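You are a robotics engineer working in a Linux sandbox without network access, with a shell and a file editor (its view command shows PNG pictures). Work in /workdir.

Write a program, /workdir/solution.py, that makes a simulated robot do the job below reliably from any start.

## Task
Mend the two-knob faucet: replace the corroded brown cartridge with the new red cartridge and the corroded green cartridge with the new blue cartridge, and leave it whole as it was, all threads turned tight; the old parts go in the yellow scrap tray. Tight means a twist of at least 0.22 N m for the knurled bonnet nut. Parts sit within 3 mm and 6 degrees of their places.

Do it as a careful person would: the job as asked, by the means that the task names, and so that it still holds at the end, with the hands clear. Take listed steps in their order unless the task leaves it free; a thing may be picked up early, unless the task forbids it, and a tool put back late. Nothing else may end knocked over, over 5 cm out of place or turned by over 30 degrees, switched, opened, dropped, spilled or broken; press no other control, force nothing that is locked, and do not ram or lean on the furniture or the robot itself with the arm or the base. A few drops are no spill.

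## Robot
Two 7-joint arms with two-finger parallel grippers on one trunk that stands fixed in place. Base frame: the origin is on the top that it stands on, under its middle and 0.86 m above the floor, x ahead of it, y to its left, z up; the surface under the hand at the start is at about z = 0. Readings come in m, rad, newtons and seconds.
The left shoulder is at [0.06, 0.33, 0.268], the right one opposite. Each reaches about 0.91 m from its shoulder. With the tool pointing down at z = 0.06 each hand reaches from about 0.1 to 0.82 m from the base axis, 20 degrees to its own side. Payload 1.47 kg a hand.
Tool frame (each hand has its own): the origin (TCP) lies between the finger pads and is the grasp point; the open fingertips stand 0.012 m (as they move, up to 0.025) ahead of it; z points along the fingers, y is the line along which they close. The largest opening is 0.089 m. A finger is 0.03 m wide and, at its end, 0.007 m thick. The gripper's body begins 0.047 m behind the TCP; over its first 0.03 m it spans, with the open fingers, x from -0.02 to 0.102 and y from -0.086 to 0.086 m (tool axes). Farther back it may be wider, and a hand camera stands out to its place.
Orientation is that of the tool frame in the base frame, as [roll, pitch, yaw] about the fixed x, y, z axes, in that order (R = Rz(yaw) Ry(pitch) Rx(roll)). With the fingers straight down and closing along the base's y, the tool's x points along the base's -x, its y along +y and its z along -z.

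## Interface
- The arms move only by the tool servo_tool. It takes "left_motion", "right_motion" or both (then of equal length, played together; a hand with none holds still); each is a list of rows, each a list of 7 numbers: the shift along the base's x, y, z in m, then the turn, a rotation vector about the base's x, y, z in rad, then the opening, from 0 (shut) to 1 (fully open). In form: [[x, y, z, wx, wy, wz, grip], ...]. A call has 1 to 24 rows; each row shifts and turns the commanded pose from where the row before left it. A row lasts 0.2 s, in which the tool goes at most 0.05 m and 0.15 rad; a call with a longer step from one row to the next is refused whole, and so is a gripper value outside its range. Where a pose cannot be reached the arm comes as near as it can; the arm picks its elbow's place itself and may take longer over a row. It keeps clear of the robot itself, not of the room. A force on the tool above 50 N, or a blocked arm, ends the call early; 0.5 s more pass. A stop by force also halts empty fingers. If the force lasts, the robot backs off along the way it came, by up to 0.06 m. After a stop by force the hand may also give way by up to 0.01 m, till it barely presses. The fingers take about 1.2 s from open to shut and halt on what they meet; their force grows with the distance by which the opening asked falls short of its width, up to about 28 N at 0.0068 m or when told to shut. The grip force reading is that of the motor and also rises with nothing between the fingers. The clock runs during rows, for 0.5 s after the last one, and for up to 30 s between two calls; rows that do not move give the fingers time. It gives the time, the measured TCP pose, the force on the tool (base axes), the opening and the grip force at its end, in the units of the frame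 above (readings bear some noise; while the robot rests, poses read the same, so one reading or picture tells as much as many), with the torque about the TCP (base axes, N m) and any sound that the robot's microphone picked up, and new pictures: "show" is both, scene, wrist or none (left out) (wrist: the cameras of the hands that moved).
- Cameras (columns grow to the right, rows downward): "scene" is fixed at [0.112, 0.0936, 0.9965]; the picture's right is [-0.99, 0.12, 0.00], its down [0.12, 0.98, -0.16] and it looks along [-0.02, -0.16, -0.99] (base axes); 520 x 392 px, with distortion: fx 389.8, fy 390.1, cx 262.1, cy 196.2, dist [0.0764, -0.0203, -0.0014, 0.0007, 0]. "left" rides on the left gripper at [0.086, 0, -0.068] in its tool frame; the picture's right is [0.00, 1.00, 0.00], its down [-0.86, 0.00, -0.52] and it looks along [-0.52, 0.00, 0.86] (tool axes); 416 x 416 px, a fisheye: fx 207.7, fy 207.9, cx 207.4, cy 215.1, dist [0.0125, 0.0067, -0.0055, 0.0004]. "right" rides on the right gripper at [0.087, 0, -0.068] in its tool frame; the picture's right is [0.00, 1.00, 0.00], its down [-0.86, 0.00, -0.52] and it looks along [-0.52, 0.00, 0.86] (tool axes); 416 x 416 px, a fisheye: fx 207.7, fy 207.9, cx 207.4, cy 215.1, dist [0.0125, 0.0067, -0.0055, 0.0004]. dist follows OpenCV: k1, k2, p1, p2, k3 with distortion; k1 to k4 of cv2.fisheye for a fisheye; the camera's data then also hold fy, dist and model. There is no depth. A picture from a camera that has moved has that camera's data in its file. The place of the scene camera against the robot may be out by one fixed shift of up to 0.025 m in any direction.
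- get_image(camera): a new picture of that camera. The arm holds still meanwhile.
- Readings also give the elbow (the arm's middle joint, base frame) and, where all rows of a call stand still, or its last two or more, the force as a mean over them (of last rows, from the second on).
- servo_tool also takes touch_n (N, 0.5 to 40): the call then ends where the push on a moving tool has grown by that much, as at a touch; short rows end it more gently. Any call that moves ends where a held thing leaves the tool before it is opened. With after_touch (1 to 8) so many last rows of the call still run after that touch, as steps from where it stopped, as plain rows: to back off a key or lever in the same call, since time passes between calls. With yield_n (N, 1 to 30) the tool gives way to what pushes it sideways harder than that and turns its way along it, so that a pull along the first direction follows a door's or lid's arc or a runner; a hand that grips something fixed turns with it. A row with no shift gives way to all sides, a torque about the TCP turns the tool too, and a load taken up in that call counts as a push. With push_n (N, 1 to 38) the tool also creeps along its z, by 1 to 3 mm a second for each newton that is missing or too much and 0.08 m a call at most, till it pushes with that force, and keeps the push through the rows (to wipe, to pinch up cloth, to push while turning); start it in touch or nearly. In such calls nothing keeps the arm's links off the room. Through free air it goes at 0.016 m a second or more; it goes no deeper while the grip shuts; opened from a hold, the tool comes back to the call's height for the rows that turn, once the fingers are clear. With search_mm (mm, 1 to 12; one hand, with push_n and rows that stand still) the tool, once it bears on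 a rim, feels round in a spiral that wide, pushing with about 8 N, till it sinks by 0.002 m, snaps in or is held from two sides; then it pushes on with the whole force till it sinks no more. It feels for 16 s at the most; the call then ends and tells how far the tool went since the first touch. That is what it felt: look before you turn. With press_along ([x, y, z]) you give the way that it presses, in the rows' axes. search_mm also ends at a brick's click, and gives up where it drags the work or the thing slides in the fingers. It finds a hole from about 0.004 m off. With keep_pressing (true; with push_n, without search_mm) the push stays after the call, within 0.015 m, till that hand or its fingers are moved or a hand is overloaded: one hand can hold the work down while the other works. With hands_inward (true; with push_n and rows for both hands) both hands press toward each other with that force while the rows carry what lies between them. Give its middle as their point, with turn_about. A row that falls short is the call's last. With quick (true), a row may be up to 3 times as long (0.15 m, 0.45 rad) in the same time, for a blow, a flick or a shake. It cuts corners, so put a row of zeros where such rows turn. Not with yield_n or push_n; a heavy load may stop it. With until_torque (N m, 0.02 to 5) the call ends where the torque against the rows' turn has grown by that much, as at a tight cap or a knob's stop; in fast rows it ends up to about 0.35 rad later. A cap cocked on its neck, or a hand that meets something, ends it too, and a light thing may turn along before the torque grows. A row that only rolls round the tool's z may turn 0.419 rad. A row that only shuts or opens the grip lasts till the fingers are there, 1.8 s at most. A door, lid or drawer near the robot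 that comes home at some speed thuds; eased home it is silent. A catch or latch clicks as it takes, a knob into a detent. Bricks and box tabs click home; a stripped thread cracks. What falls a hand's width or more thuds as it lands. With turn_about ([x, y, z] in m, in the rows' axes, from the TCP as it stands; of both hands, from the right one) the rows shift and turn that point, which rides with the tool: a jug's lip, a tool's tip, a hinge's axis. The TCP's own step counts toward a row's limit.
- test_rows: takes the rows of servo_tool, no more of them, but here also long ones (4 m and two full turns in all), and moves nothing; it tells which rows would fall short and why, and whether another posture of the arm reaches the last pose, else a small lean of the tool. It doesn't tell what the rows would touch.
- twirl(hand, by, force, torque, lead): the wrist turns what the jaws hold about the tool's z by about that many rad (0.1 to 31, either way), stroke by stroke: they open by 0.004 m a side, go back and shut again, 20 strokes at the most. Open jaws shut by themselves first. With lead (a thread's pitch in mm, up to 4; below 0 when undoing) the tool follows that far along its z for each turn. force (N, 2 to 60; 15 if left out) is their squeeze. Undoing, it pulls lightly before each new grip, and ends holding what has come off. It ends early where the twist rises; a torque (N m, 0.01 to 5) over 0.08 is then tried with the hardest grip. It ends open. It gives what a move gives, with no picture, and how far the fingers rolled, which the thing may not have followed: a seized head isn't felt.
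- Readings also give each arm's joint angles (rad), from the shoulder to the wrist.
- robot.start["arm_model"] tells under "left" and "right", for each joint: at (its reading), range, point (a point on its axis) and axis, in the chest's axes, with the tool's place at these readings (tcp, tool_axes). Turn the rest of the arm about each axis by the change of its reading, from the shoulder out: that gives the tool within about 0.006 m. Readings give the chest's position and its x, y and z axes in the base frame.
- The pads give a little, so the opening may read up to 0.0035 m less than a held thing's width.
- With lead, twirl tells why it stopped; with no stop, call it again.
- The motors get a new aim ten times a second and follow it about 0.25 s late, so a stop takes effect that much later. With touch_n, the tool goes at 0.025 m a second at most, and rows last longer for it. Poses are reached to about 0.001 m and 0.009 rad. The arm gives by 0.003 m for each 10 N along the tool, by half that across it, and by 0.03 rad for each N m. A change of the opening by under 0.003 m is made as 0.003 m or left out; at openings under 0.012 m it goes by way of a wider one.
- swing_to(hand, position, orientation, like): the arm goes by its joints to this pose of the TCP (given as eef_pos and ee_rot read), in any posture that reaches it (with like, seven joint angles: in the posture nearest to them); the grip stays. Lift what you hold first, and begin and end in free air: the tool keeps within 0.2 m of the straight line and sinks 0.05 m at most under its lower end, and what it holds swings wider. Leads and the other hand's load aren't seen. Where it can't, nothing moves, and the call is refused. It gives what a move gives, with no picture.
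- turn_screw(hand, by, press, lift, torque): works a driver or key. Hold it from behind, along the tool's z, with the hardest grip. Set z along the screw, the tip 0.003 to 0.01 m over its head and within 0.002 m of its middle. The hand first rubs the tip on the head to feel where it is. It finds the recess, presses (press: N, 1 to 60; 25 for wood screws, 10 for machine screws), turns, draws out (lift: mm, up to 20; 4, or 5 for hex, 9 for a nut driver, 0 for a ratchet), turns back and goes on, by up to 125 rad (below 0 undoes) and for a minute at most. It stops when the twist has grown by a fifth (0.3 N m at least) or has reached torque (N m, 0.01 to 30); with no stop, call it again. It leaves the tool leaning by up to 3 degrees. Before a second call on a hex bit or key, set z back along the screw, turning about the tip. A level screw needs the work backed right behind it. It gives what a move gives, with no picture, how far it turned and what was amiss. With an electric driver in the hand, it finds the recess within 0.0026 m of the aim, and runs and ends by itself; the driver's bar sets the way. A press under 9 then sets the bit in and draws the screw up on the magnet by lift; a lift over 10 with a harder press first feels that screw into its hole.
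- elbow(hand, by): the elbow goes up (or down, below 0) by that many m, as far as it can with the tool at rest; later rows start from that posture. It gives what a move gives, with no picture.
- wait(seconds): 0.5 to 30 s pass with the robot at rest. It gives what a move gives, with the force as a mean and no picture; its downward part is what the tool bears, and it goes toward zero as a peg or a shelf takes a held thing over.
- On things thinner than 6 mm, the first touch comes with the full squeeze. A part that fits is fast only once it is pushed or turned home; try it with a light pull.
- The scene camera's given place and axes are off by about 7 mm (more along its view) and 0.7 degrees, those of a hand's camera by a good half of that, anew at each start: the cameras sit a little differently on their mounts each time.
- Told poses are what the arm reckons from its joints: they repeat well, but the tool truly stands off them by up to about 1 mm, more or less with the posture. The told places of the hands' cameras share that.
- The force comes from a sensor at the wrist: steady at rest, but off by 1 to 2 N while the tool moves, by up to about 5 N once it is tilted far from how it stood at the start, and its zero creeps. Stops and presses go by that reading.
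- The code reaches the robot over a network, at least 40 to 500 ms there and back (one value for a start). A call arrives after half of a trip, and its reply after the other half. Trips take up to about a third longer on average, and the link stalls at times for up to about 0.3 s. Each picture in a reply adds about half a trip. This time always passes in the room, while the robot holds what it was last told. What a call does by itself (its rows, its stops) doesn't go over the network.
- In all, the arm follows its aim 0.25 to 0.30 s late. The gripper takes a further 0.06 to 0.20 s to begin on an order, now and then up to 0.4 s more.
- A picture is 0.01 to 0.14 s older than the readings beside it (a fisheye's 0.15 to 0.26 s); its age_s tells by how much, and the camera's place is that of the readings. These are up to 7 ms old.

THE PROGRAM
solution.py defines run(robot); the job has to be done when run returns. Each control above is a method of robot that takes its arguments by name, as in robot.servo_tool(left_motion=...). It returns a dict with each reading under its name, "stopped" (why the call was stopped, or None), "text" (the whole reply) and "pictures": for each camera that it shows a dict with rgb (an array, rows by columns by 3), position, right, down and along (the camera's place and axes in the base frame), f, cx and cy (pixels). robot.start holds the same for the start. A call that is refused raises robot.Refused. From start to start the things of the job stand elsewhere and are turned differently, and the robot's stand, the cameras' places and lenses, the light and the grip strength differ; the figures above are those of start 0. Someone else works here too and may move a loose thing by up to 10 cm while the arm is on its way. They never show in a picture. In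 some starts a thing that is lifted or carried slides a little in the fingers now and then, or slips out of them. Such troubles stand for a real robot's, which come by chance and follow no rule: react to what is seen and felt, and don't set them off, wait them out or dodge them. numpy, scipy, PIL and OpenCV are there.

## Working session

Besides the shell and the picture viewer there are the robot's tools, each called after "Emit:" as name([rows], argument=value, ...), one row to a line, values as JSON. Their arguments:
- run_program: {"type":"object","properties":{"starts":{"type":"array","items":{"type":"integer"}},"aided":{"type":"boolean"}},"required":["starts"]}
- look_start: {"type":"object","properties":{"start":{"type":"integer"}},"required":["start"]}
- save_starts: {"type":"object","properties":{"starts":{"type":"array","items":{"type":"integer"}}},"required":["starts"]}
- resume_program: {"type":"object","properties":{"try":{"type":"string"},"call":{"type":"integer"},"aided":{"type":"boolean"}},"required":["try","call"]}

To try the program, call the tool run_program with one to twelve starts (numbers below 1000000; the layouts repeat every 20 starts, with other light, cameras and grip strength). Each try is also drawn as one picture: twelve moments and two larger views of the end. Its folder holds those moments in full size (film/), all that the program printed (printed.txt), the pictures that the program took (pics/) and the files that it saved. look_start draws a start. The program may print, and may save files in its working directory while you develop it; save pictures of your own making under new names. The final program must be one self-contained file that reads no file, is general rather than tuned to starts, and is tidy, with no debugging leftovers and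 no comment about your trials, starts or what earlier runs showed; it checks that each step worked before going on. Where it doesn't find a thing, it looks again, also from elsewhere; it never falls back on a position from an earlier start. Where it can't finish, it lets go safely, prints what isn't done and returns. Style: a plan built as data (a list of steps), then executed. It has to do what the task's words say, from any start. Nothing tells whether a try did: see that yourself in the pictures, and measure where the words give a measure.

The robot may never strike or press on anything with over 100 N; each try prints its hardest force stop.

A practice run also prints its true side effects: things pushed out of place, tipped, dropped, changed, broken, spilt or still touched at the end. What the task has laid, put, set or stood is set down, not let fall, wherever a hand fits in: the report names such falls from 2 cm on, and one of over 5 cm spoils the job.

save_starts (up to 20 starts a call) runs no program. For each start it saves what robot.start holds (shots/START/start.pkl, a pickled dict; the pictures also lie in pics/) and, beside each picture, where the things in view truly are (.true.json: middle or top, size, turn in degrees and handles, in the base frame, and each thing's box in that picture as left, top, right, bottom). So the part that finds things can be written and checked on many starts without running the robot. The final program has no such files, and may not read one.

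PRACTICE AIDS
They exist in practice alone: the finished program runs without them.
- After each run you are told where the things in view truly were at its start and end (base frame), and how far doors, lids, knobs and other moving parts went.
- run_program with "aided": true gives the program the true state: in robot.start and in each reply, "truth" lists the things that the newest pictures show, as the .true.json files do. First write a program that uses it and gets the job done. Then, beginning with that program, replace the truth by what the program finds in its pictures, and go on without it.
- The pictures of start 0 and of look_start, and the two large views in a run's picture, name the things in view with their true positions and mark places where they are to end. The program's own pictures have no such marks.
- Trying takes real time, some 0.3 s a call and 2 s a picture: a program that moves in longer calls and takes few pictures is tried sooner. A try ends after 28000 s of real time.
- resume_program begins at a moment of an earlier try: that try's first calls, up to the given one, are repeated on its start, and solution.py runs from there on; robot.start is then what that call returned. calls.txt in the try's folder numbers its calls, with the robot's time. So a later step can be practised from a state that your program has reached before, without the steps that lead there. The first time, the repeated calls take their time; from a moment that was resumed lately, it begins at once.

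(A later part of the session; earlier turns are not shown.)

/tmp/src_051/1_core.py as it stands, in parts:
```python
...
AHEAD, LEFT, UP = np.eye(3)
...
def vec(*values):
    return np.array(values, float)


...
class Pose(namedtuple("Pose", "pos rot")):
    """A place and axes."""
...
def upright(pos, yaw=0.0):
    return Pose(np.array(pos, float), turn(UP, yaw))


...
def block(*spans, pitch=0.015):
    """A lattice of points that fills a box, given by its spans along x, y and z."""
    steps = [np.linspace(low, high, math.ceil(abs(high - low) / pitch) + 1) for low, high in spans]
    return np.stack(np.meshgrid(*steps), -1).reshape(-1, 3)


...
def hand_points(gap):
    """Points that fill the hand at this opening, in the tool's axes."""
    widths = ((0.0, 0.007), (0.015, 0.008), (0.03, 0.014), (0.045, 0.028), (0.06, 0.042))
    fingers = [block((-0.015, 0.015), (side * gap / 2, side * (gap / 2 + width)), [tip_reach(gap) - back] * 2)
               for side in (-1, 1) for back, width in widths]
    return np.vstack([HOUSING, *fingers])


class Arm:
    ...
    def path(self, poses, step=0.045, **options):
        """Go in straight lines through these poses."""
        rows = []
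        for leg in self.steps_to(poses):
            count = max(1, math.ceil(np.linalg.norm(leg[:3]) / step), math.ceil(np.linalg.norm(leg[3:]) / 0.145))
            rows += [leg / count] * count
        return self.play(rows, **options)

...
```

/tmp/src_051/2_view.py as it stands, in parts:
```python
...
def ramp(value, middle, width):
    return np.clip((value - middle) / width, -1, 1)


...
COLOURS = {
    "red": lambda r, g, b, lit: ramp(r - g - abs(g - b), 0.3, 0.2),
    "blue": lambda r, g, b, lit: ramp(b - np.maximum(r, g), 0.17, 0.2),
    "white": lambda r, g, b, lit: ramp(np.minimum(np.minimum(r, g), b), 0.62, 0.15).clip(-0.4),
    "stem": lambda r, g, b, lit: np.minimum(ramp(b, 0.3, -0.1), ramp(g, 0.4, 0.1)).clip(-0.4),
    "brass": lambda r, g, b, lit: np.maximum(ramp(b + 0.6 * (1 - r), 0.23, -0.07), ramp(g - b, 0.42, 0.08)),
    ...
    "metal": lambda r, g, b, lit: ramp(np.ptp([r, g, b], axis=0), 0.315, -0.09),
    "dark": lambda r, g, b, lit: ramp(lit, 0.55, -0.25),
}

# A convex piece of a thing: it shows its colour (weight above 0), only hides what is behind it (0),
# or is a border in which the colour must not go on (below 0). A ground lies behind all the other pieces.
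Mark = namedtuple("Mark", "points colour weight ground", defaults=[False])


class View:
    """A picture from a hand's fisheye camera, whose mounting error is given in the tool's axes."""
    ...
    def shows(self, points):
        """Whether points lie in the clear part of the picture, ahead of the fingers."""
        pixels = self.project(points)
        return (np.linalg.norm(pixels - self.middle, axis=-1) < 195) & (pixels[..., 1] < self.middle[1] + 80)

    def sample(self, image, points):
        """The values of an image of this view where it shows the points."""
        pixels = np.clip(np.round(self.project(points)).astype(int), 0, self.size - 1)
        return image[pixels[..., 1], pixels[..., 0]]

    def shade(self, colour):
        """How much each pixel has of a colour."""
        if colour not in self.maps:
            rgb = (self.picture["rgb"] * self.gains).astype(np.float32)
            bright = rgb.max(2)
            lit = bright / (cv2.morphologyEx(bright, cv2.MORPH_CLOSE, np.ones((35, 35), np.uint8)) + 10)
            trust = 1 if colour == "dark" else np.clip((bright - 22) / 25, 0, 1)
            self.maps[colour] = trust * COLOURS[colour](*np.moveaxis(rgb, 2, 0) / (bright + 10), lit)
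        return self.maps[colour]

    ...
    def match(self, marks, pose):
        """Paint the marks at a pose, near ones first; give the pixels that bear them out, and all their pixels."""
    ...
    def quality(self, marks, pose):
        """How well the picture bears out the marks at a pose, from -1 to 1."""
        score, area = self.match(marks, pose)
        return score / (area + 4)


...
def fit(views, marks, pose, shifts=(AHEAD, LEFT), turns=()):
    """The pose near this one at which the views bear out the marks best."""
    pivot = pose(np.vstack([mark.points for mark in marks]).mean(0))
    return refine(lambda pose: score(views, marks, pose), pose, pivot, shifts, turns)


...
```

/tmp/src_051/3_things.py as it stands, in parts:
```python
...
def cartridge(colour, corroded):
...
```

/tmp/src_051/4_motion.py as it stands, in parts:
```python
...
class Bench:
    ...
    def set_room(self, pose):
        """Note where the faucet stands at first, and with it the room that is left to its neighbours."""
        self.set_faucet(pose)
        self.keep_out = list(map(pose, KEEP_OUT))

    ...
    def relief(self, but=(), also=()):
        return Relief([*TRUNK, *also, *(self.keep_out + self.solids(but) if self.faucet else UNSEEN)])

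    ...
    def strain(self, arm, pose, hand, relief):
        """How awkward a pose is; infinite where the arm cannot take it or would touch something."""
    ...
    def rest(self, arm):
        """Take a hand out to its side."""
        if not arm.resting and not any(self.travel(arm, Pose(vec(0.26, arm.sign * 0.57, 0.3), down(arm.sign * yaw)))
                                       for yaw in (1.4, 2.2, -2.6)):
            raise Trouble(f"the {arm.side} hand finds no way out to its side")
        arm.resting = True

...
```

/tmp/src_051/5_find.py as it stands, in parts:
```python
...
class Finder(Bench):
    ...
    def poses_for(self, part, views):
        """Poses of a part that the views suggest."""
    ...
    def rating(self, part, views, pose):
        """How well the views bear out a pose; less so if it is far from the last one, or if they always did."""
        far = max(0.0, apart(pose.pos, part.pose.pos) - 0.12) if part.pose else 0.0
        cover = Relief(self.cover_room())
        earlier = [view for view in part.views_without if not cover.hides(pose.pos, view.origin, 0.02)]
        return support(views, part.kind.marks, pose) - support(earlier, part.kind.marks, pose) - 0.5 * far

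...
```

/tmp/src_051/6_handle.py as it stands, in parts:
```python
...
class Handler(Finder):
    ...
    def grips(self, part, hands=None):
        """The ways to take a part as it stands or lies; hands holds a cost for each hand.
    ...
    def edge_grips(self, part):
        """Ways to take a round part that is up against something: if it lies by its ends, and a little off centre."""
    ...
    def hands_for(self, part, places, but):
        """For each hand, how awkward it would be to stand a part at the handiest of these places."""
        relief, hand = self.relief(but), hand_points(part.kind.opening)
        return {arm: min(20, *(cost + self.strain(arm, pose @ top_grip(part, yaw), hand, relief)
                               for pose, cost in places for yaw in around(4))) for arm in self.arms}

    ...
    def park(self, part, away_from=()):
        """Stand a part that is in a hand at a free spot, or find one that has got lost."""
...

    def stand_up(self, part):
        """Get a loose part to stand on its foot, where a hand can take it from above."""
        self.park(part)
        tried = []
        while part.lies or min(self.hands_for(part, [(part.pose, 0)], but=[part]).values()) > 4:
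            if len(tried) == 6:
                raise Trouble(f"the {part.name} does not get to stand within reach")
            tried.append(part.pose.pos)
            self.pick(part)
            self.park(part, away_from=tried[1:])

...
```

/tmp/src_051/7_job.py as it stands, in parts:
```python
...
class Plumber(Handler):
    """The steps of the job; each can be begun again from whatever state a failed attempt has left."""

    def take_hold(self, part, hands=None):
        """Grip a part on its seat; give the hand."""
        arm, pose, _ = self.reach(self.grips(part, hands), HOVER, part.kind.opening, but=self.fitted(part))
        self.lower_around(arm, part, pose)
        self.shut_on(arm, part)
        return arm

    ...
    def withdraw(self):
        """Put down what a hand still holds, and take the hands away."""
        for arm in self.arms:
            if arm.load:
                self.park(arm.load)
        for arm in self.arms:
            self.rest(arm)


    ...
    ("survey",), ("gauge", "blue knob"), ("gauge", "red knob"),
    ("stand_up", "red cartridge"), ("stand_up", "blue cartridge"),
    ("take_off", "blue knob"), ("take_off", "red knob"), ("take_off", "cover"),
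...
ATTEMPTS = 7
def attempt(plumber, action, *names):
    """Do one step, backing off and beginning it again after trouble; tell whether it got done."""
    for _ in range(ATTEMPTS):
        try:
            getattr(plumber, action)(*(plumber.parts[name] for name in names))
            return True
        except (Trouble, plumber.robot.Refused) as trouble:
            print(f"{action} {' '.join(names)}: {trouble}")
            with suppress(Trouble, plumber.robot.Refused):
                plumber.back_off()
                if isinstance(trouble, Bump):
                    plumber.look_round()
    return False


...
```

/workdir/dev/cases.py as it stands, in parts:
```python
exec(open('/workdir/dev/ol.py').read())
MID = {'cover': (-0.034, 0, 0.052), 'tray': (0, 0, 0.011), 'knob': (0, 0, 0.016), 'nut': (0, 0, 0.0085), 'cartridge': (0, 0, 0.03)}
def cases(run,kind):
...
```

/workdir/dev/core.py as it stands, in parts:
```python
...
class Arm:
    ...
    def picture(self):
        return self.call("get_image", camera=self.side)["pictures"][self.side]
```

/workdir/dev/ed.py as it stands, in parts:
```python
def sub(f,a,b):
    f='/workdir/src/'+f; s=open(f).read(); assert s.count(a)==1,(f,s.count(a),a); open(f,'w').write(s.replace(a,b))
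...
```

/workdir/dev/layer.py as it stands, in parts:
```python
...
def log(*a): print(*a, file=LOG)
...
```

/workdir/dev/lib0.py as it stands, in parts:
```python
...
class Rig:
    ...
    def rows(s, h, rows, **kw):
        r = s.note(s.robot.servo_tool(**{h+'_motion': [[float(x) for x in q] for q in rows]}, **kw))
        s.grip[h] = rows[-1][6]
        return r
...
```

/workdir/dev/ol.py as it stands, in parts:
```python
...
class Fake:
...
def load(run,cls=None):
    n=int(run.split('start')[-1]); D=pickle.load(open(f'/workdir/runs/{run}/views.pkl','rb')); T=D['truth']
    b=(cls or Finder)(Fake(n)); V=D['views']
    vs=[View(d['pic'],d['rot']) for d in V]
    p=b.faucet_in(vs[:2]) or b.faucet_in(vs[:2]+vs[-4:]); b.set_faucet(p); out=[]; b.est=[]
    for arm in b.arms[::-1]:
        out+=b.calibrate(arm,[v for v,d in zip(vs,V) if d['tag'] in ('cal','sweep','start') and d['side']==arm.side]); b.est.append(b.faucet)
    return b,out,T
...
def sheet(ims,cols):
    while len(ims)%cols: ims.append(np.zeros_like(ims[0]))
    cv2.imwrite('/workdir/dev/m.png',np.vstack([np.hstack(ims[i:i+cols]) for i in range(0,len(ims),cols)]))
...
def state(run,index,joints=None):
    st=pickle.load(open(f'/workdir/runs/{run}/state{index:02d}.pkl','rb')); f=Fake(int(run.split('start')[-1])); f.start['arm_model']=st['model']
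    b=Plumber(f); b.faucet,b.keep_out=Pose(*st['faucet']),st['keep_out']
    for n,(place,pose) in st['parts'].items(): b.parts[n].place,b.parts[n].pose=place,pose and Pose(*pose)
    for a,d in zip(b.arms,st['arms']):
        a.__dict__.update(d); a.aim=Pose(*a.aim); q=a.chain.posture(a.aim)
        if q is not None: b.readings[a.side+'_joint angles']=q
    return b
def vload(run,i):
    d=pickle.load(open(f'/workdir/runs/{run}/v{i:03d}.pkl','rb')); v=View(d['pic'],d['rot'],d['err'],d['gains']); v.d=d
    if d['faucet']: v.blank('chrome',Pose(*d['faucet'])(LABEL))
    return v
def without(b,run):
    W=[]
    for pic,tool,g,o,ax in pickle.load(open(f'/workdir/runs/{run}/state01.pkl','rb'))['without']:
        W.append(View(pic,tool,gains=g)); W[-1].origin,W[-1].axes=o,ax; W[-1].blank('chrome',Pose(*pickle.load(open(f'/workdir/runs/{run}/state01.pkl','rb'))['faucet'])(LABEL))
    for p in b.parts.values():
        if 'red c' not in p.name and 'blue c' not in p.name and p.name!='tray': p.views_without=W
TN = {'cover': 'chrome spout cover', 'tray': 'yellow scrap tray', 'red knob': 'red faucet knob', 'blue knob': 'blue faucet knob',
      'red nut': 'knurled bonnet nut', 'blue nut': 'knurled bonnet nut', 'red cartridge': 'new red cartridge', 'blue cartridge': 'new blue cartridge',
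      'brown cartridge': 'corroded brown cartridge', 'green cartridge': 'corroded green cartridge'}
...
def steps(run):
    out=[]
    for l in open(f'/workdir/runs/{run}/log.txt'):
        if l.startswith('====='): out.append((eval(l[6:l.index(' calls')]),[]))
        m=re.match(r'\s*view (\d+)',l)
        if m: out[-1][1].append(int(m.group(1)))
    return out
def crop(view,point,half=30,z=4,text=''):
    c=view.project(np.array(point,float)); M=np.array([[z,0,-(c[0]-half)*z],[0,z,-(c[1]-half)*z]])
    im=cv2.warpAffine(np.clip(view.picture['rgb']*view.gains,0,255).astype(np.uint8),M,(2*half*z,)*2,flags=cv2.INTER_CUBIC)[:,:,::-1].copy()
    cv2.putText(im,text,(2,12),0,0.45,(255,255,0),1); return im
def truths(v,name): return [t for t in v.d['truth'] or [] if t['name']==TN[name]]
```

```bash
cd /workdir && ls -d runs/*start14 runs/*start34 runs/*start54 runs/*start74 runs/*start94 2>/dev/null; cat > /tmp/a.py <<'EOF'
exec(open('/workdir/dev/ol.py').read())
b=Plumber(Fake(114)); b.set_room(upright((0.285,-0.03,0)))
P=b.parts
P['tray'].pose,P['tray'].place=upright((0.172,-0.018,0.012),math.radians(99)),'bench'
P['blue cartridge'].pose,P['blue cartridge'].place=upright((0.288,0.131,0.012)),'bench'
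r=P['red cartridge']; r.place='bench'
for stage in ('all','noknobs','nocover'):
    if stage=='noknobs': P['red knob'].place=P['blue knob'].place=None
    if stage=='nocover': P['cover'].place=None
    for dx in (-0.003,-0.0015,0,0.0015,0.003):
        r.pose=upright((0.341+dx,-0.051,0.012)); relief=b.relief([r]); out=[]
        for opts,gap in ((b.grips(r),0.031),(b.grips(r),0.023),(b.edge_grips(r),0.0268)):
            hand=hand_points(gap)
            c=[(o.cost+b.strain(o.arm,o.pose,hand,relief),o) for o in opts]
            ok=sorted([x for x in c if x[0]<math.inf],key=lambda x:x[0])
            out.append((len(ok),ok and (round(ok[0][0],1),ok[0][1].arm.side,np.round(ok[0][1].pose.rot[:,0],1).tolist())))
        print(stage,dx,out)
EOF
python3 /tmp/a.py
cat > /tmp/b.py <<'EOF'
exec(open('/workdir/dev/ol.py').read())
from PIL import Image
def pview(run,f):
    d=json.load(open(f'/workdir/runs/{run}/pics/{f}.json')); d['rgb']=np.array(Image.open(f'/workdir/runs/{run}/pics/{f}.png').convert('RGB'))
    return View(d,np.eye(3))
run='052_start110'
fs=sorted(os.path.basename(f)[:-5] for f in glob.glob(f'/workdir/runs/{run}/pics/*.json') if 'scene' not in f)
fs=sorted(fs,key=lambda f:int(f.split('_')[0]))
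print([f for f in fs if 520<int(f.split('_')[0])<760])
ims=[]
for f in [f for f in fs if 520<int(f.split('_')[0])<760][:24]:
    v=pview(run,f); ims.append(crop(v,(0.357,0.303,0.04),26,4,f))
sheet(ims,6)
EOF
python3 /tmp/b.py
```

```text
runs/002_start14
runs/016_start34
runs/018_start14
runs/019_start14
runs/021_start14
runs/024_start14
runs/031_start54
all -0.003 [(0, []), (0, []), (0, [])]
all -0.0015 [(0, []), (0, []), (0, [])]
all 0 [(0, []), (0, []), (0, [])]
all 0.0015 [(0, []), (0, []), (0, [])]
all 0.003 [(0, []), (0, []), (0, [])]
noknobs -0.003 [(0, []), (0, []), (0, [])]
noknobs -0.0015 [(0, []), (0, []), (0, [])]
noknobs 0 [(0, []), (0, []), (0, [])]
noknobs 0.0015 [(0, []), (0, []), (0, [])]
noknobs 0.003 [(0, []), (0, []), (0, [])]
nocover -0.003 [(0, []), (0, []), (2, (2.3, 'right', [-1.0, 0.0, 0.0]))]
nocover -0.0015 [(2, (1.5, 'right', [-1.0, 0.0, 0.0])), (2, (1.5, 'right', [-1.0, 0.0, 0.0])), (8, (1.5, 'right', [-1.0, 0.0, 0.0]))]
nocover 0 [(2, (1.5, 'right', [-1.0, 0.0, 0.0])), (2, (1.5, 'right', [-1.0, 0.0, 0.0])), (8, (1.5, 'right', [-1.0, 0.0, 0.0]))]
nocover 0.0015 [(2, (1.0, 'right', [-1.0, 0.0, 0.0])), (8, (1.0, 'right', [-1.0, 0.0, 0.0])), (8, (1.0, 'right', [-1.0, 0.0, 0.0]))]
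nocover 0.003 [(2, (1.0, 'right', [-1.0, 0.0, 0.0])), (18, (1.0, 'right', [-1.0, 0.0, 0.0])), (8, (1.0, 'right', [-1.0, 0.0, 0.0]))]
['551_left', '556_left', '615_left', '620_left', '628_left', '633_left', '638_left', '643_left', '648_left', '653_left', '658_left', '664_left', '669_left', '679_right', '684_right', '694_left', '699_left', '704_left', '709_left', '714_left', '719_left', '729_right', '735_right', '744_left', '749_left', '754_left', '759_left']
```

View /workdir/dev/m.png

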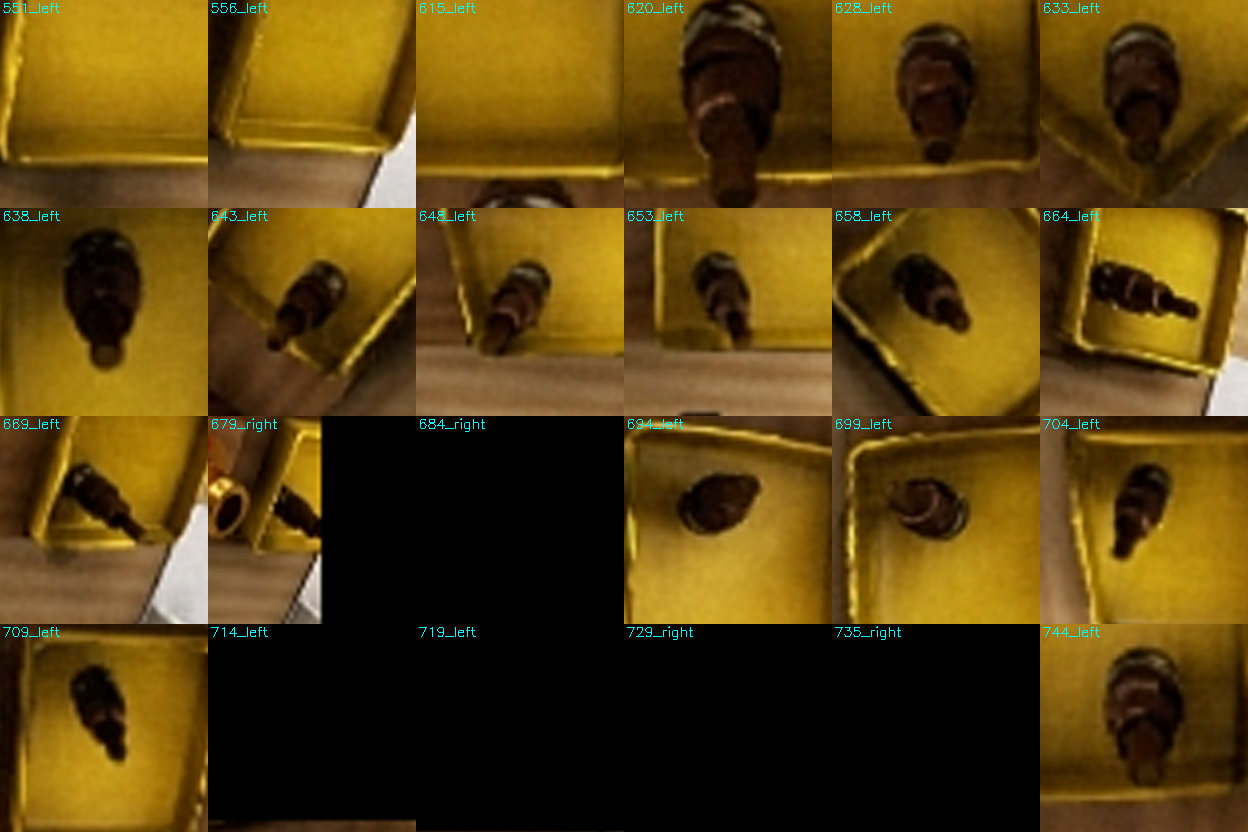

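```bash
cd /workdir && cat > /tmp/c.py <<'EOF'
exec(open('/workdir/dev/ol.py').read())
from PIL import Image
# collect close views of old cartridges standing in the tray
D=[]
for run in sorted(os.path.basename(r) for r in glob.glob('/workdir/runs/0[345]*')):
    if not os.path.exists(f'/workdir/runs/{run}/log.txt'): continue
    try: st=steps(run)
    except Exception: continue
    for step,vs in st:
        if step[0]!='scrap' or not vs: continue
        try: v=vload(run,vs[-1])
        except Exception: continue
        t=truths(v,step[1])
        if t and abs(t[0]['centre'][2]-0.046)<0.002: D.append((run,step[1],v.d,np.array(t[0]['centre'])))
pickle.dump(D,open('/tmp/olds.pkl','wb'))
seen=set(); rows=[]
for run,name,d,c in D:
    key=(run.split('start')[1],name)
    if key in seen: continue
    seen.add(key)
    v=View(d['pic'],d['rot'],d['err'],d['gains']); k=cartridge(name.split()[0],True)
    pose=fit([v],k.marks,upright(c-0.03*UP))
    px=v.sample(v.picture['rgb']*v.gains,upright(c-0.03*UP)(block((-0.003,0.003),(-0.003,0.003),(0.022,0.04),pitch=0.001)))
    wood=Pose(*d['faucet'])(block((-0.07,-0.045),(-0.24,0.24),(0.012,0.012))); w=v.sample(v.picture['rgb']*v.gains,wood[v.shows(wood)]) if v.shows(wood).any() else np.zeros((1,3))
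    rows.append((name[:5],round(v.quality(k.marks,pose),2),run,np.median(px,0).round(),np.median(w,0).round(),np.round(d['gains'],2)))
for n in ('brown','green'):
    R=sorted([r for r in rows if r[0]==n],key=lambda r:r[1]); print(n,len(R),[r[1] for r in R])
    for r in R[:6]+R[-3:]: print(*r)
def pview(run,f,g=np.ones(3)):
    d=json.load(open(f'/workdir/runs/{run}/pics/{f}.json')); d['rgb']=np.array(Image.open(f'/workdir/runs/{run}/pics/{f}.png').convert('RGB'))
    return View(d,np.eye(3),gains=g)
run='052_start110'; F=upright((0.335,0.12,0)); wood=F(block((-0.07,-0.045),(-0.24,0.14),(0.012,0.012)))
fs=sorted([os.path.basename(f)[:-5] for f in glob.glob(f'/workdir/runs/{run}/pics/*left.json')],key=lambda f:int(f.split('_')[0]))[:12]
r,g,b=np.vstack([pview(run,f).sample(pview(run,f).picture['rgb'],wood) for f in fs]).T+1.0
G=vec(1.418/np.median(r/g),1,0.553/np.median(b/g)); print(G,np.median(r),np.median(g),np.median(b))
k=cartridge('brown',True); c=vec(0.357,0.303,0.046)
for f in ('620_left','628_left','633_left','638_left'):
    v=pview(run,f,G); pose=fit([v],k.marks,upright(c-0.03*UP))
    px=v.sample(v.picture['rgb']*v.gains,upright(c-0.03*UP)(block((-0.003,0.003),(-0.003,0.003),(0.022,0.04),pitch=0.001)))
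    print(f,v.quality(k.marks,pose),np.median(px,0).round())
EOF
python3 /tmp/c.py; sed -n 50,56p src/2_view.py
```

```text
brown 34 [0.15, 0.2, 0.21, 0.22, 0.22, 0.23, 0.24, 0.25, 0.26, 0.27, 0.28, 0.29, 0.29, 0.3, 0.31, 0.31, 0.32, 0.32, 0.33, 0.33, 0.33, 0.36, 0.36, 0.38, 0.39, 0.39, 0.4, 0.4, 0.41, 0.41, 0.41, 0.43, 0.43, 0.46]
brown 0.15 045_start81 [29. 12.  3.] [128.  91.  53.] [1.03 1.   0.86]
brown 0.2 040_start67 [48. 26. 11.] [140. 102.  59.] [1.03 1.   0.84]
brown 0.21 051_start102 [45. 21.  4.] [157. 111.  56.] [0.99 1.   0.95]
brown 0.22 051_start101 [44. 23.  8.] [96. 62. 36.] [1.07 1.   0.88]
brown 0.22 051_start84 [35. 14.  3.] [124.  86.  49.] [0.97 1.   0.93]
brown 0.23 045_start82 [51. 22.  4.] [149.  96.  22.] [1.04 1.   0.95]
brown 0.43 031_start42 [46. 24. 12.] [129.  87.  40.] [1.01 1.   0.85]
brown 0.43 040_start72 [100.  61.  32.] [199. 138.  73.] [1.06 1.   0.83]
brown 0.46 051_start105 [80. 49. 27.] [130.  90.  38.] [1.07 1.   0.85]
green 34 [0.16, 0.16, 0.23, 0.28, 0.3, 0.3, 0.32, 0.32, 0.34, 0.35, 0.37, 0.37, 0.37, 0.39, 0.46, 0.52, 0.54, 0.55, 0.56, 0.57, 0.57, 0.58, 0.59, 0.59, 0.6, 0.61, 0.62, 0.62, 0.62, 0.63, 0.64, 0.66, 0.68, 0.68]
green 0.16 031_start56 [17. 25.  9.] [155. 110.  65.] [1.03 1.   0.93]
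green 0.16 051_start102 [14. 21.  8.] [87. 56. 26.] [1.01 1.   0.96]
green 0.23 040_start65 [21. 28. 10.] [67. 43. 18.] [0.98 1.   0.89]
green 0.28 045_start81 [21. 21. 10.] [82. 53. 22.] [1.04 1.   0.86]
green 0.3 045_start80 [38. 38. 18.] [134.  95.  60.] [1.01 1.   0.85]
green 0.3 051_start105 [27. 29. 10.] [74. 48. 17.] [1.   1.   0.85]
green 0.66 040_start67 [44. 78. 53.] [135.  92.  49.] [1.05 1.   0.82]
green 0.68 031_start44 [70. 98. 63.] [187. 135.  74.] [0.92 1.   0.95]
green 0.68 031_start46 [42. 74. 47.] [139. 100.  55.] [1.1  1.   0.81]
[0.9871 1.     0.9467] 122.0 86.0 52.0
620_left 0.1394968786632547 [35. 14.  4.]
628_left 0.21069448107303707 [36. 13.  2.]
633_left 0.12650904731397275 [33. 13.  2.]
638_left -0.00920308381884416 [13.  3.  0.]
        """The point at this height, or the points at these heights, that a pixel shows."""
        plane = (pixel - self.middle) / self.focal
        off = angle = np.linalg.norm(plane) + 1e-9
        for _ in range(5):
            angle = off / np.polyval(self.bend, angle ** 2)
        ray = vec(*(plane / off * math.sin(angle)), math.cos(angle)) @ self.axes
        return self.origin + np.multiply.outer(z - self.origin[2], ray / min(ray[2], -0.05))
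```

```bash
cd /workdir && cat > /tmp/d.py <<'EOF'
exec(open('/workdir/dev/ol.py').read())
from PIL import Image
D=pickle.load(open('/tmp/olds.pkl','rb')); S=[]; seen=set()
for run,name,d,c in D:
    key=(run.split('start')[1],name)
    if key not in seen: seen.add(key); S.append((name[:5],d['pic'],d['rot'],d['err'],d['gains'],c))
for f in ('620_left','628_left','633_left','638_left'):
    d=json.load(open(f'/workdir/runs/052_start110/pics/{f}.json')); d['rgb']=np.array(Image.open(f'/workdir/runs/052_start110/pics/{f}.png').convert('RGB'))
    S.append(('brown',d,np.eye(3),np.zeros(6),vec(.987,1,.947),vec(0.357,0.303,0.046)))
MODE=[0]
def shade(self, colour):
    if colour not in self.maps:
        rgb = (self.picture["rgb"] * self.gains).astype(np.float32)
        bright = rgb.max(2)
        lit = bright / (cv2.morphologyEx(bright, cv2.MORPH_CLOSE, np.ones((35, 35), np.uint8)) + 10)
        trust = 1 if colour == "dark" else np.clip((bright - 22) / 25, 0, 1)
        r,g,b=np.moveaxis(rgb, 2, 0) / (bright + 10)
        m=COLOURS[colour](r,g,b, lit)*trust
        if MODE[0]>=1 and colour in('brown','green'):
            dark=ramp(lit,0.5,-0.15)
            if MODE[0]==1: m=COLOURS[colour](r,g,b, lit)*np.maximum(trust,dark)
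            else:
                hue=np.minimum(ramp(r-1.5*g+0.5*b,0.12,0.08),ramp(g-b,0.06,0.05)) if colour=='brown' else np.minimum(ramp(g-r,-0.08,0.08),ramp(g-b,0.12,0.08))
                m=np.maximum(m,np.minimum(dark,hue))
        self.maps[colour] = m
    return self.maps[colour]
View.shade=shade
if __name__=='__main__':
  for mode in (0,1,2):
    MODE[0]=mode
    for n in ('brown','green'):
        q=[];x=[]
        for name,pic,rot,e,g,c in S:
            v=View(pic,rot,e,g); k=cartridge(n,True); pose=fit([v],k.marks,upright(c-0.03*UP))
            (q if name==n else x).append(round(v.quality(k.marks,pose),2))
        print(mode,n,sorted(q)[:10],np.median(q),q[-4:] if n=='brown' else '','cross',sorted(x)[-4:])
EOF
python3 /tmp/d.py
```

```text
0 brown [-0.01, 0.13, 0.14, 0.15, 0.2, 0.21, 0.21, 0.22, 0.22, 0.23] 0.31 [0.14, 0.21, 0.13, -0.01] cross [-0.13, -0.13, -0.09, -0.06]
0 green [0.16, 0.16, 0.23, 0.28, 0.3, 0.3, 0.32, 0.32, 0.34, 0.35] 0.545  cross [-0.2, -0.2, -0.18, -0.06]
1 brown [0.2, 0.25, 0.26, 0.29, 0.29, 0.32, 0.32, 0.32, 0.33, 0.33] 0.38 [0.44, 0.38, 0.29, 0.2] cross [-0.15, -0.14, -0.07, 0.31]
1 green [0.42, 0.48, 0.51, 0.51, 0.53, 0.55, 0.55, 0.55, 0.55, 0.56] 0.6  cross [-0.32, -0.32, -0.27, 0.03]
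2 brown [0.38, 0.39, 0.4, 0.4, 0.4, 0.44, 0.45, 0.45, 0.45, 0.45] 0.505 [0.54, 0.55, 0.47, 0.45] cross [0.15, 0.2, 0.24, 0.35]
2 green [0.54, 0.56, 0.57, 0.6, 0.6, 0.6, 0.6, 0.61, 0.63, 0.63] 0.665  cross [-0.2, -0.2, -0.18, -0.06]
```

```bash
cd /workdir && cat > /tmp/e.py <<'EOF'
__name__='x'
exec(open('/tmp/d.py').read())
part=int(sys.argv[1]); cases=[]
for run in sorted(os.path.basename(r) for r in glob.glob('/workdir/runs/0[345]*')):
    if not os.path.exists(f'/workdir/runs/{run}/state01.pkl'): continue
    st=steps(run)
    if not st or st[0][0]!=('survey',): continue
    for i,(step,vs) in enumerate(st):
        if i>0 and len(vs)>=12 and step[0] not in('stand_up',) and os.path.exists(f'/workdir/runs/{run}/state{i:02d}.pkl'): cases.append((run,i,step,vs))
print(len(cases))
for run,i,step,vs in cases[part::2][:9]:
    out=[]
    for mode in (0,1,2):
        MODE[0]=mode
        try:
            b=state(run,i); without(b,run)
        except Exception as e: print(run,'skip',e); break
        V=[vload(run,j) for j in vs]
        for n,(place,pose) in V[-1].d['parts'].items():
            if place!='hand': b.parts[n].place,b.parts[n].pose=place,pose and Pose(*pose)
        res=[]
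        for n in ('brown cartridge','green cartridge'):
            p=b.parts[n]; keep=p.place,p.pose; p.place=p.pose=None
            T=[np.array(t['centre']) for v in V for t in truths(v,n)]
            R=[(b.rating(p,V,q),min([np.linalg.norm(q((0,0,0.03))-t) for t in T]+[9])<0.02) for q in b.poses_for(p,V)]
            p.place,p.pose=keep
            res.append('%s T%.2f F%.2f'%(n[0],max([r for r,t in R if t]+[-1]),max([r for r,t in R if not t]+[-1])))
        out.append(' '.join(res))
    print(run,step[:2],len(vs),' | '.join(out),flush=True)
EOF
(timeout 560 python3 /tmp/e.py 0 > /tmp/e0.txt 2>&1 &) ; timeout 560 python3 /tmp/e.py 1 > /tmp/e1.txt 2>&1; sleep 10; cat /tmp/e0.txt /tmp/e1.txt
```

```text
17
031_start43 ('fit_knob', 'red knob') 13 b T0.21 F0.15 g T0.35 F0.12 | b T0.35 F0.09 g T0.52 F0.19 | b T0.50 F0.13 g T0.61 F0.16
031_start47 ('take_off', 'cover') 61 b T-1.00 F0.25 g T-1.00 F0.32 | b T-1.00 F0.36 g T-1.00 F0.35 | b T-1.00 F0.66 g T-1.00 F0.46
031_start50 ('take_off', 'cover') 99 b T-1.00 F0.26 g T-1.00 F0.27 | b T-1.00 F0.26 g T-1.00 F0.30 | b T-1.00 F0.35 g T-1.00 F0.45
031_start53 ('insert', 'red cartridge') 19 b T0.11 F0.21 g T-1.00 F0.18 | b T0.19 F0.23 g T-1.00 F0.19 | b T0.45 F0.11 g T-1.00 F0.21
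040_start55 ('screw_on', 'blue nut') 17 b T0.21 F0.36 g T0.42 F0.03 | b T0.32 F0.36 g T0.50 F-0.04 | b T0.48 F0.32 g T0.59 F0.02
040_start69 ('take_off', 'blue knob') 14 b T-1.00 F0.07 g T-1.00 F0.09 | b T-1.00 F0.38 g T-1.00 F0.00 | b T-1.00 F0.36 g T-1.00 F0.09
17
031_start45 ('scrap', 'green cartridge') 13 b T0.28 F0.19 g T0.42 F0.62 | b T0.41 F0.31 g T0.56 F0.62 | b T0.57 F0.08 g T0.63 F0.65
031_start47 ('take_off', 'red nut') 14 b T-1.00 F0.30 g T-1.00 F0.21 | b T0.17 F0.36 g T-1.00 F0.21 | b T-1.00 F0.23 g T-1.00 F0.24
031_start50 ('take_off', 'red nut') 14 b T-1.00 F0.08 g T-1.00 F0.34 | b T-1.00 F0.00 g T-1.00 F0.35 | b T-1.00 F0.19 g T-1.00 F0.47bash: 18090 Killed                     timeout 560 python3 /tmp/e.py 1 > /tmp/e1.txt 2>&1
```

```bash
cd /workdir && cat > /tmp/e2.py <<'EOF'
exec(open('/workdir/dev/ed.py').read())
sub('2_view.py','''    "dark": lambda r, g, b, lit: ramp(lit, 0.55, -0.25),
}
''','''    "dark": lambda r, g, b, lit: ramp(lit, 0.55, -0.25),
}
# Corroded parts turn nearly black in the shade, so these fainter hues count where a pixel is darker than the rest.
MURKY = {
    "green": lambda r, g, b: np.minimum(ramp(g - r, -0.08, 0.08), ramp(g - b, 0.12, 0.08)),
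    "brown": lambda r, g, b: np.minimum(ramp(r - 1.5 * g + 0.5 * b, 0.12, 0.08), ramp(g - b, 0.06, 0.05)),
}
''')
sub('2_view.py','''            self.maps[colour] = trust * COLOURS[colour](*np.moveaxis(rgb, 2, 0) / (bright + 10), lit)
''','''            shares = np.moveaxis(rgb, 2, 0) / (bright + 10)
            murky = np.minimum(MURKY[colour](*shares), ramp(lit, 0.5, -0.15)) if colour in MURKY else -1
            self.maps[colour] = np.maximum(trust * COLOURS[colour](*shares, lit), murky)
''')
sub('6_handle.py','''    def stand_up(self, part):
        """Get a loose part to stand on its foot, where a hand can take it from above."""
        self.park(part)
        tried = []
        while part.lies or min(self.hands_for(part, [(part.pose, 0)], but=[part]).values()) > 4:
''','''    def free_hands(self, keep=()):
        """Put down what the hands hold, except for these parts."""
        for arm in self.arms:
            if arm.load and arm.load not in keep:
                self.park(arm.load)

    def stand_up(self, part, gone=()):
        """Get a loose part to stand on its foot, where a hand can take it from above once these parts are gone."""
        self.park(part)
        tried = []
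        while part.lies or min(self.hands_for(part, [(part.pose, 0)], but=[part, *gone]).values()) > 4:
''')
sub('7_job.py','''    def take_hold(self, part, hands=None):
''','''    def lay_out(self, spare):
        """Stand a spare up while the bench is still free; one that the faucet hems in waits till the cover is off."""
        with suppress(NoWay):
            self.stand_up(spare, gone=[part for part in self.parts.values() if part.place == "seat"])
        self.park(spare)

    def take_hold(self, part, hands=None):
''')
sub('7_job.py','''        """Put down what a hand still holds, and take the hands away."""
        for arm in self.arms:
            if arm.load:
                self.park(arm.load)
        for arm in self.arms:
''','''        """Take the hands away from the work."""
        for arm in self.arms:
''')
sub('7_job.py','''    ("stand_up", "red cartridge"), ("stand_up", "blue cartridge"),''','''    ("lay_out", "red cartridge"), ("lay_out", "blue cartridge"),''')
sub('7_job.py','''    for _ in range(ATTEMPTS):
        try:
            getattr(plumber, action)(*(plumber.parts[name] for name in names))
''','''    parts = [plumber.parts[name] for name in names]
    for _ in range(ATTEMPTS):
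        try:
            plumber.free_hands(keep=parts)
            getattr(plumber, action)(*parts)
''')
EOF
python3 /tmp/e2.py && dev/build.sh && cat > /tmp/f.py <<'EOF'
import re,glob,collections,numpy as np
Q=collections.defaultdict(list); L=collections.defaultdict(list)
for f in sorted(glob.glob('/workdir/runs/0[45]*/log.txt')):
    name=None; run=f.split('/')[-2]
    for l in open(f):
        m=re.match(r'\s*> (confirm|ranked) (?:left |right )?(.*?) +cpu',l)
        if m: name=m.group(2).strip()
        m=re.match(r"\s*< confirm \((True|False), 'q ([-\d.]+)', '.*?ERR \[(.*?)\]",l)
        if m:
            e=np.linalg.norm([float(x) for x in m.group(3).split()])
            if e<6: Q[name].append((float(m.group(2)),run[4:],m.group(1)[0]))
        m=re.match(r"\s*< ranked \[\('([-\d.]+)', '.*?ERR \[(.*?)\]",l)
        if m:
            e=np.linalg.norm([float(x) for x in m.group(2).split()])
            if e<8: L[name].append((float(m.group(1)),run[4:]))
for n,q in sorted(Q.items()): q.sort(); print(n,len(q),'med',q[len(q)//2][0],q[:5])
for n,q in sorted(L.items()): q.sort(); print('ranked',n,len(q),'med',q[len(q)//2][0],q[:4])
EOF
python3 /tmp/f.py
```

```text
2006 solution.py
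blue cartridge 85 med 0.64 [(-0.09, 'start61', 'F'), (-0.03, 'start101', 'F'), (-0.01, 'start89', 'F'), (0.03, 'start84', 'F'), (0.17, 'start84', 'T')]
blue knob 53 med 0.69 [(0.35, 'start88', 'T'), (0.36, 'start88', 'T'), (0.51, 'start88', 'T'), (0.58, 'start86', 'T'), (0.6, 'start86', 'T')]
blue nut 52 med 0.8 [(-0.26, 'start84', 'F'), (-0.19, 'start84', 'F'), (0.05, 'start55', 'F'), (0.05, 'start84', 'F'), (0.08, 'start65', 'F')]
brown cartridge 25 med 0.31 [(0.05, 'start88', 'F'), (0.08, 'start102', 'F'), (0.09, 'start81', 'F'), (0.2, 'start67', 'T'), (0.22, 'start101', 'T')]
cover 64 med 0.61 [(0.39, 'start83', 'T'), (0.39, 'start96', 'T'), (0.45, 'start79', 'T'), (0.49, 'start105', 'T'), (0.49, 'start96', 'T')]
green cartridge 25 med 0.55 [(0.08, 'start80', 'F'), (0.16, 'start102', 'T'), (0.23, 'start65', 'T'), (0.28, 'start81', 'T'), (0.3, 'start105', 'T')]
red cartridge 93 med 0.7 [(0.29, 'start92', 'T'), (0.35, 'start87', 'T'), (0.36, 'start64', 'T'), (0.41, 'start100', 'T'), (0.41, 'start84', 'T')]
red knob 51 med 0.6 [(0.46, 'start88', 'T'), (0.47, 'start88', 'T'), (0.5, 'start83', 'T'), (0.56, 'start55', 'T'), (0.56, 'start72', 'T')]
red nut 53 med 0.81 [(-0.25, 'start55', 'F'), (-0.14, 'start80', 'F'), (0.19, 'start55', 'T'), (0.22, 'start88', 'T'), (0.28, 'start81', 'T')]
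tray 50 med 0.84 [(0.54, 'start82', 'T'), (0.65, 'start80', 'T'), (0.7, 'start65', 'T'), (0.71, 'start67', 'T'), (0.73, 'start87', 'T')]
ranked blue cartridge 66 med 0.53 [(0.26, 'start100'), (0.27, 'start60'), (0.27, 'start82'), (0.3, 'start82')]
ranked blue knob 2 med 0.57 [(0.37, 'start96'), (0.57, 'start96')]
ranked blue nut 8 med 0.7 [(0.55, 'start55'), (0.56, 'start84'), (0.56, 'start84'), (0.57, 'start92')]
ranked brown cartridge 3 med 0.21 [(0.16, 'start81'), (0.21, 'start102'), (0.22, 'start88')]
ranked green cartridge 1 med 0.27 [(0.27, 'start80')]
ranked red cartridge 60 med 0.59 [(0.34, 'start101'), (0.44, 'start101'), (0.45, 'start81'), (0.45, 'start81')]
ranked red nut 2 med 0.66 [(0.54, 'start55'), (0.66, 'start80')]
ranked tray 35 med 0.9 [(0.73, 'start85'), (0.77, 'start82'), (0.77, 'start85'), (0.79, 'start65')]
```

```bash
cd /workdir && cat > /tmp/g.py <<'EOF'
exec(open('/workdir/dev/ol.py').read())
ims=[]
for f in sorted(glob.glob('/workdir/runs/0[45]*/log.txt')):
    name=None; run=f.split('/')[-2]; vi=None
    for l in open(f):
        m=re.match(r'\s*> (confirm) (?:left |right )?(.*?) +cpu',l)
        if m: name=m.group(2).strip()
        m=re.match(r'\s*view (\d+)',l)
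        if m: vi=int(m.group(1))
        m=re.match(r"\s*< confirm \((False), 'q ([-\d.]+)', '\[(.*?)\].*?ERR \[(.*?)\]",l)
        if m and 'brown' not in name and 'green' not in name:
            e=np.linalg.norm([float(x) for x in m.group(4).split()])
            if e<6:
                v=vload(run,vi); ims.append(crop(v,[float(x) for x in m.group(3).split()],40,2.5 and 3,f'{run[4:]} {name[:8]} v{vi} {m.group(2)}'))
sheet(ims,5); print(len(ims))
EOF
python3 /tmp/g.py
```

```text
15
```

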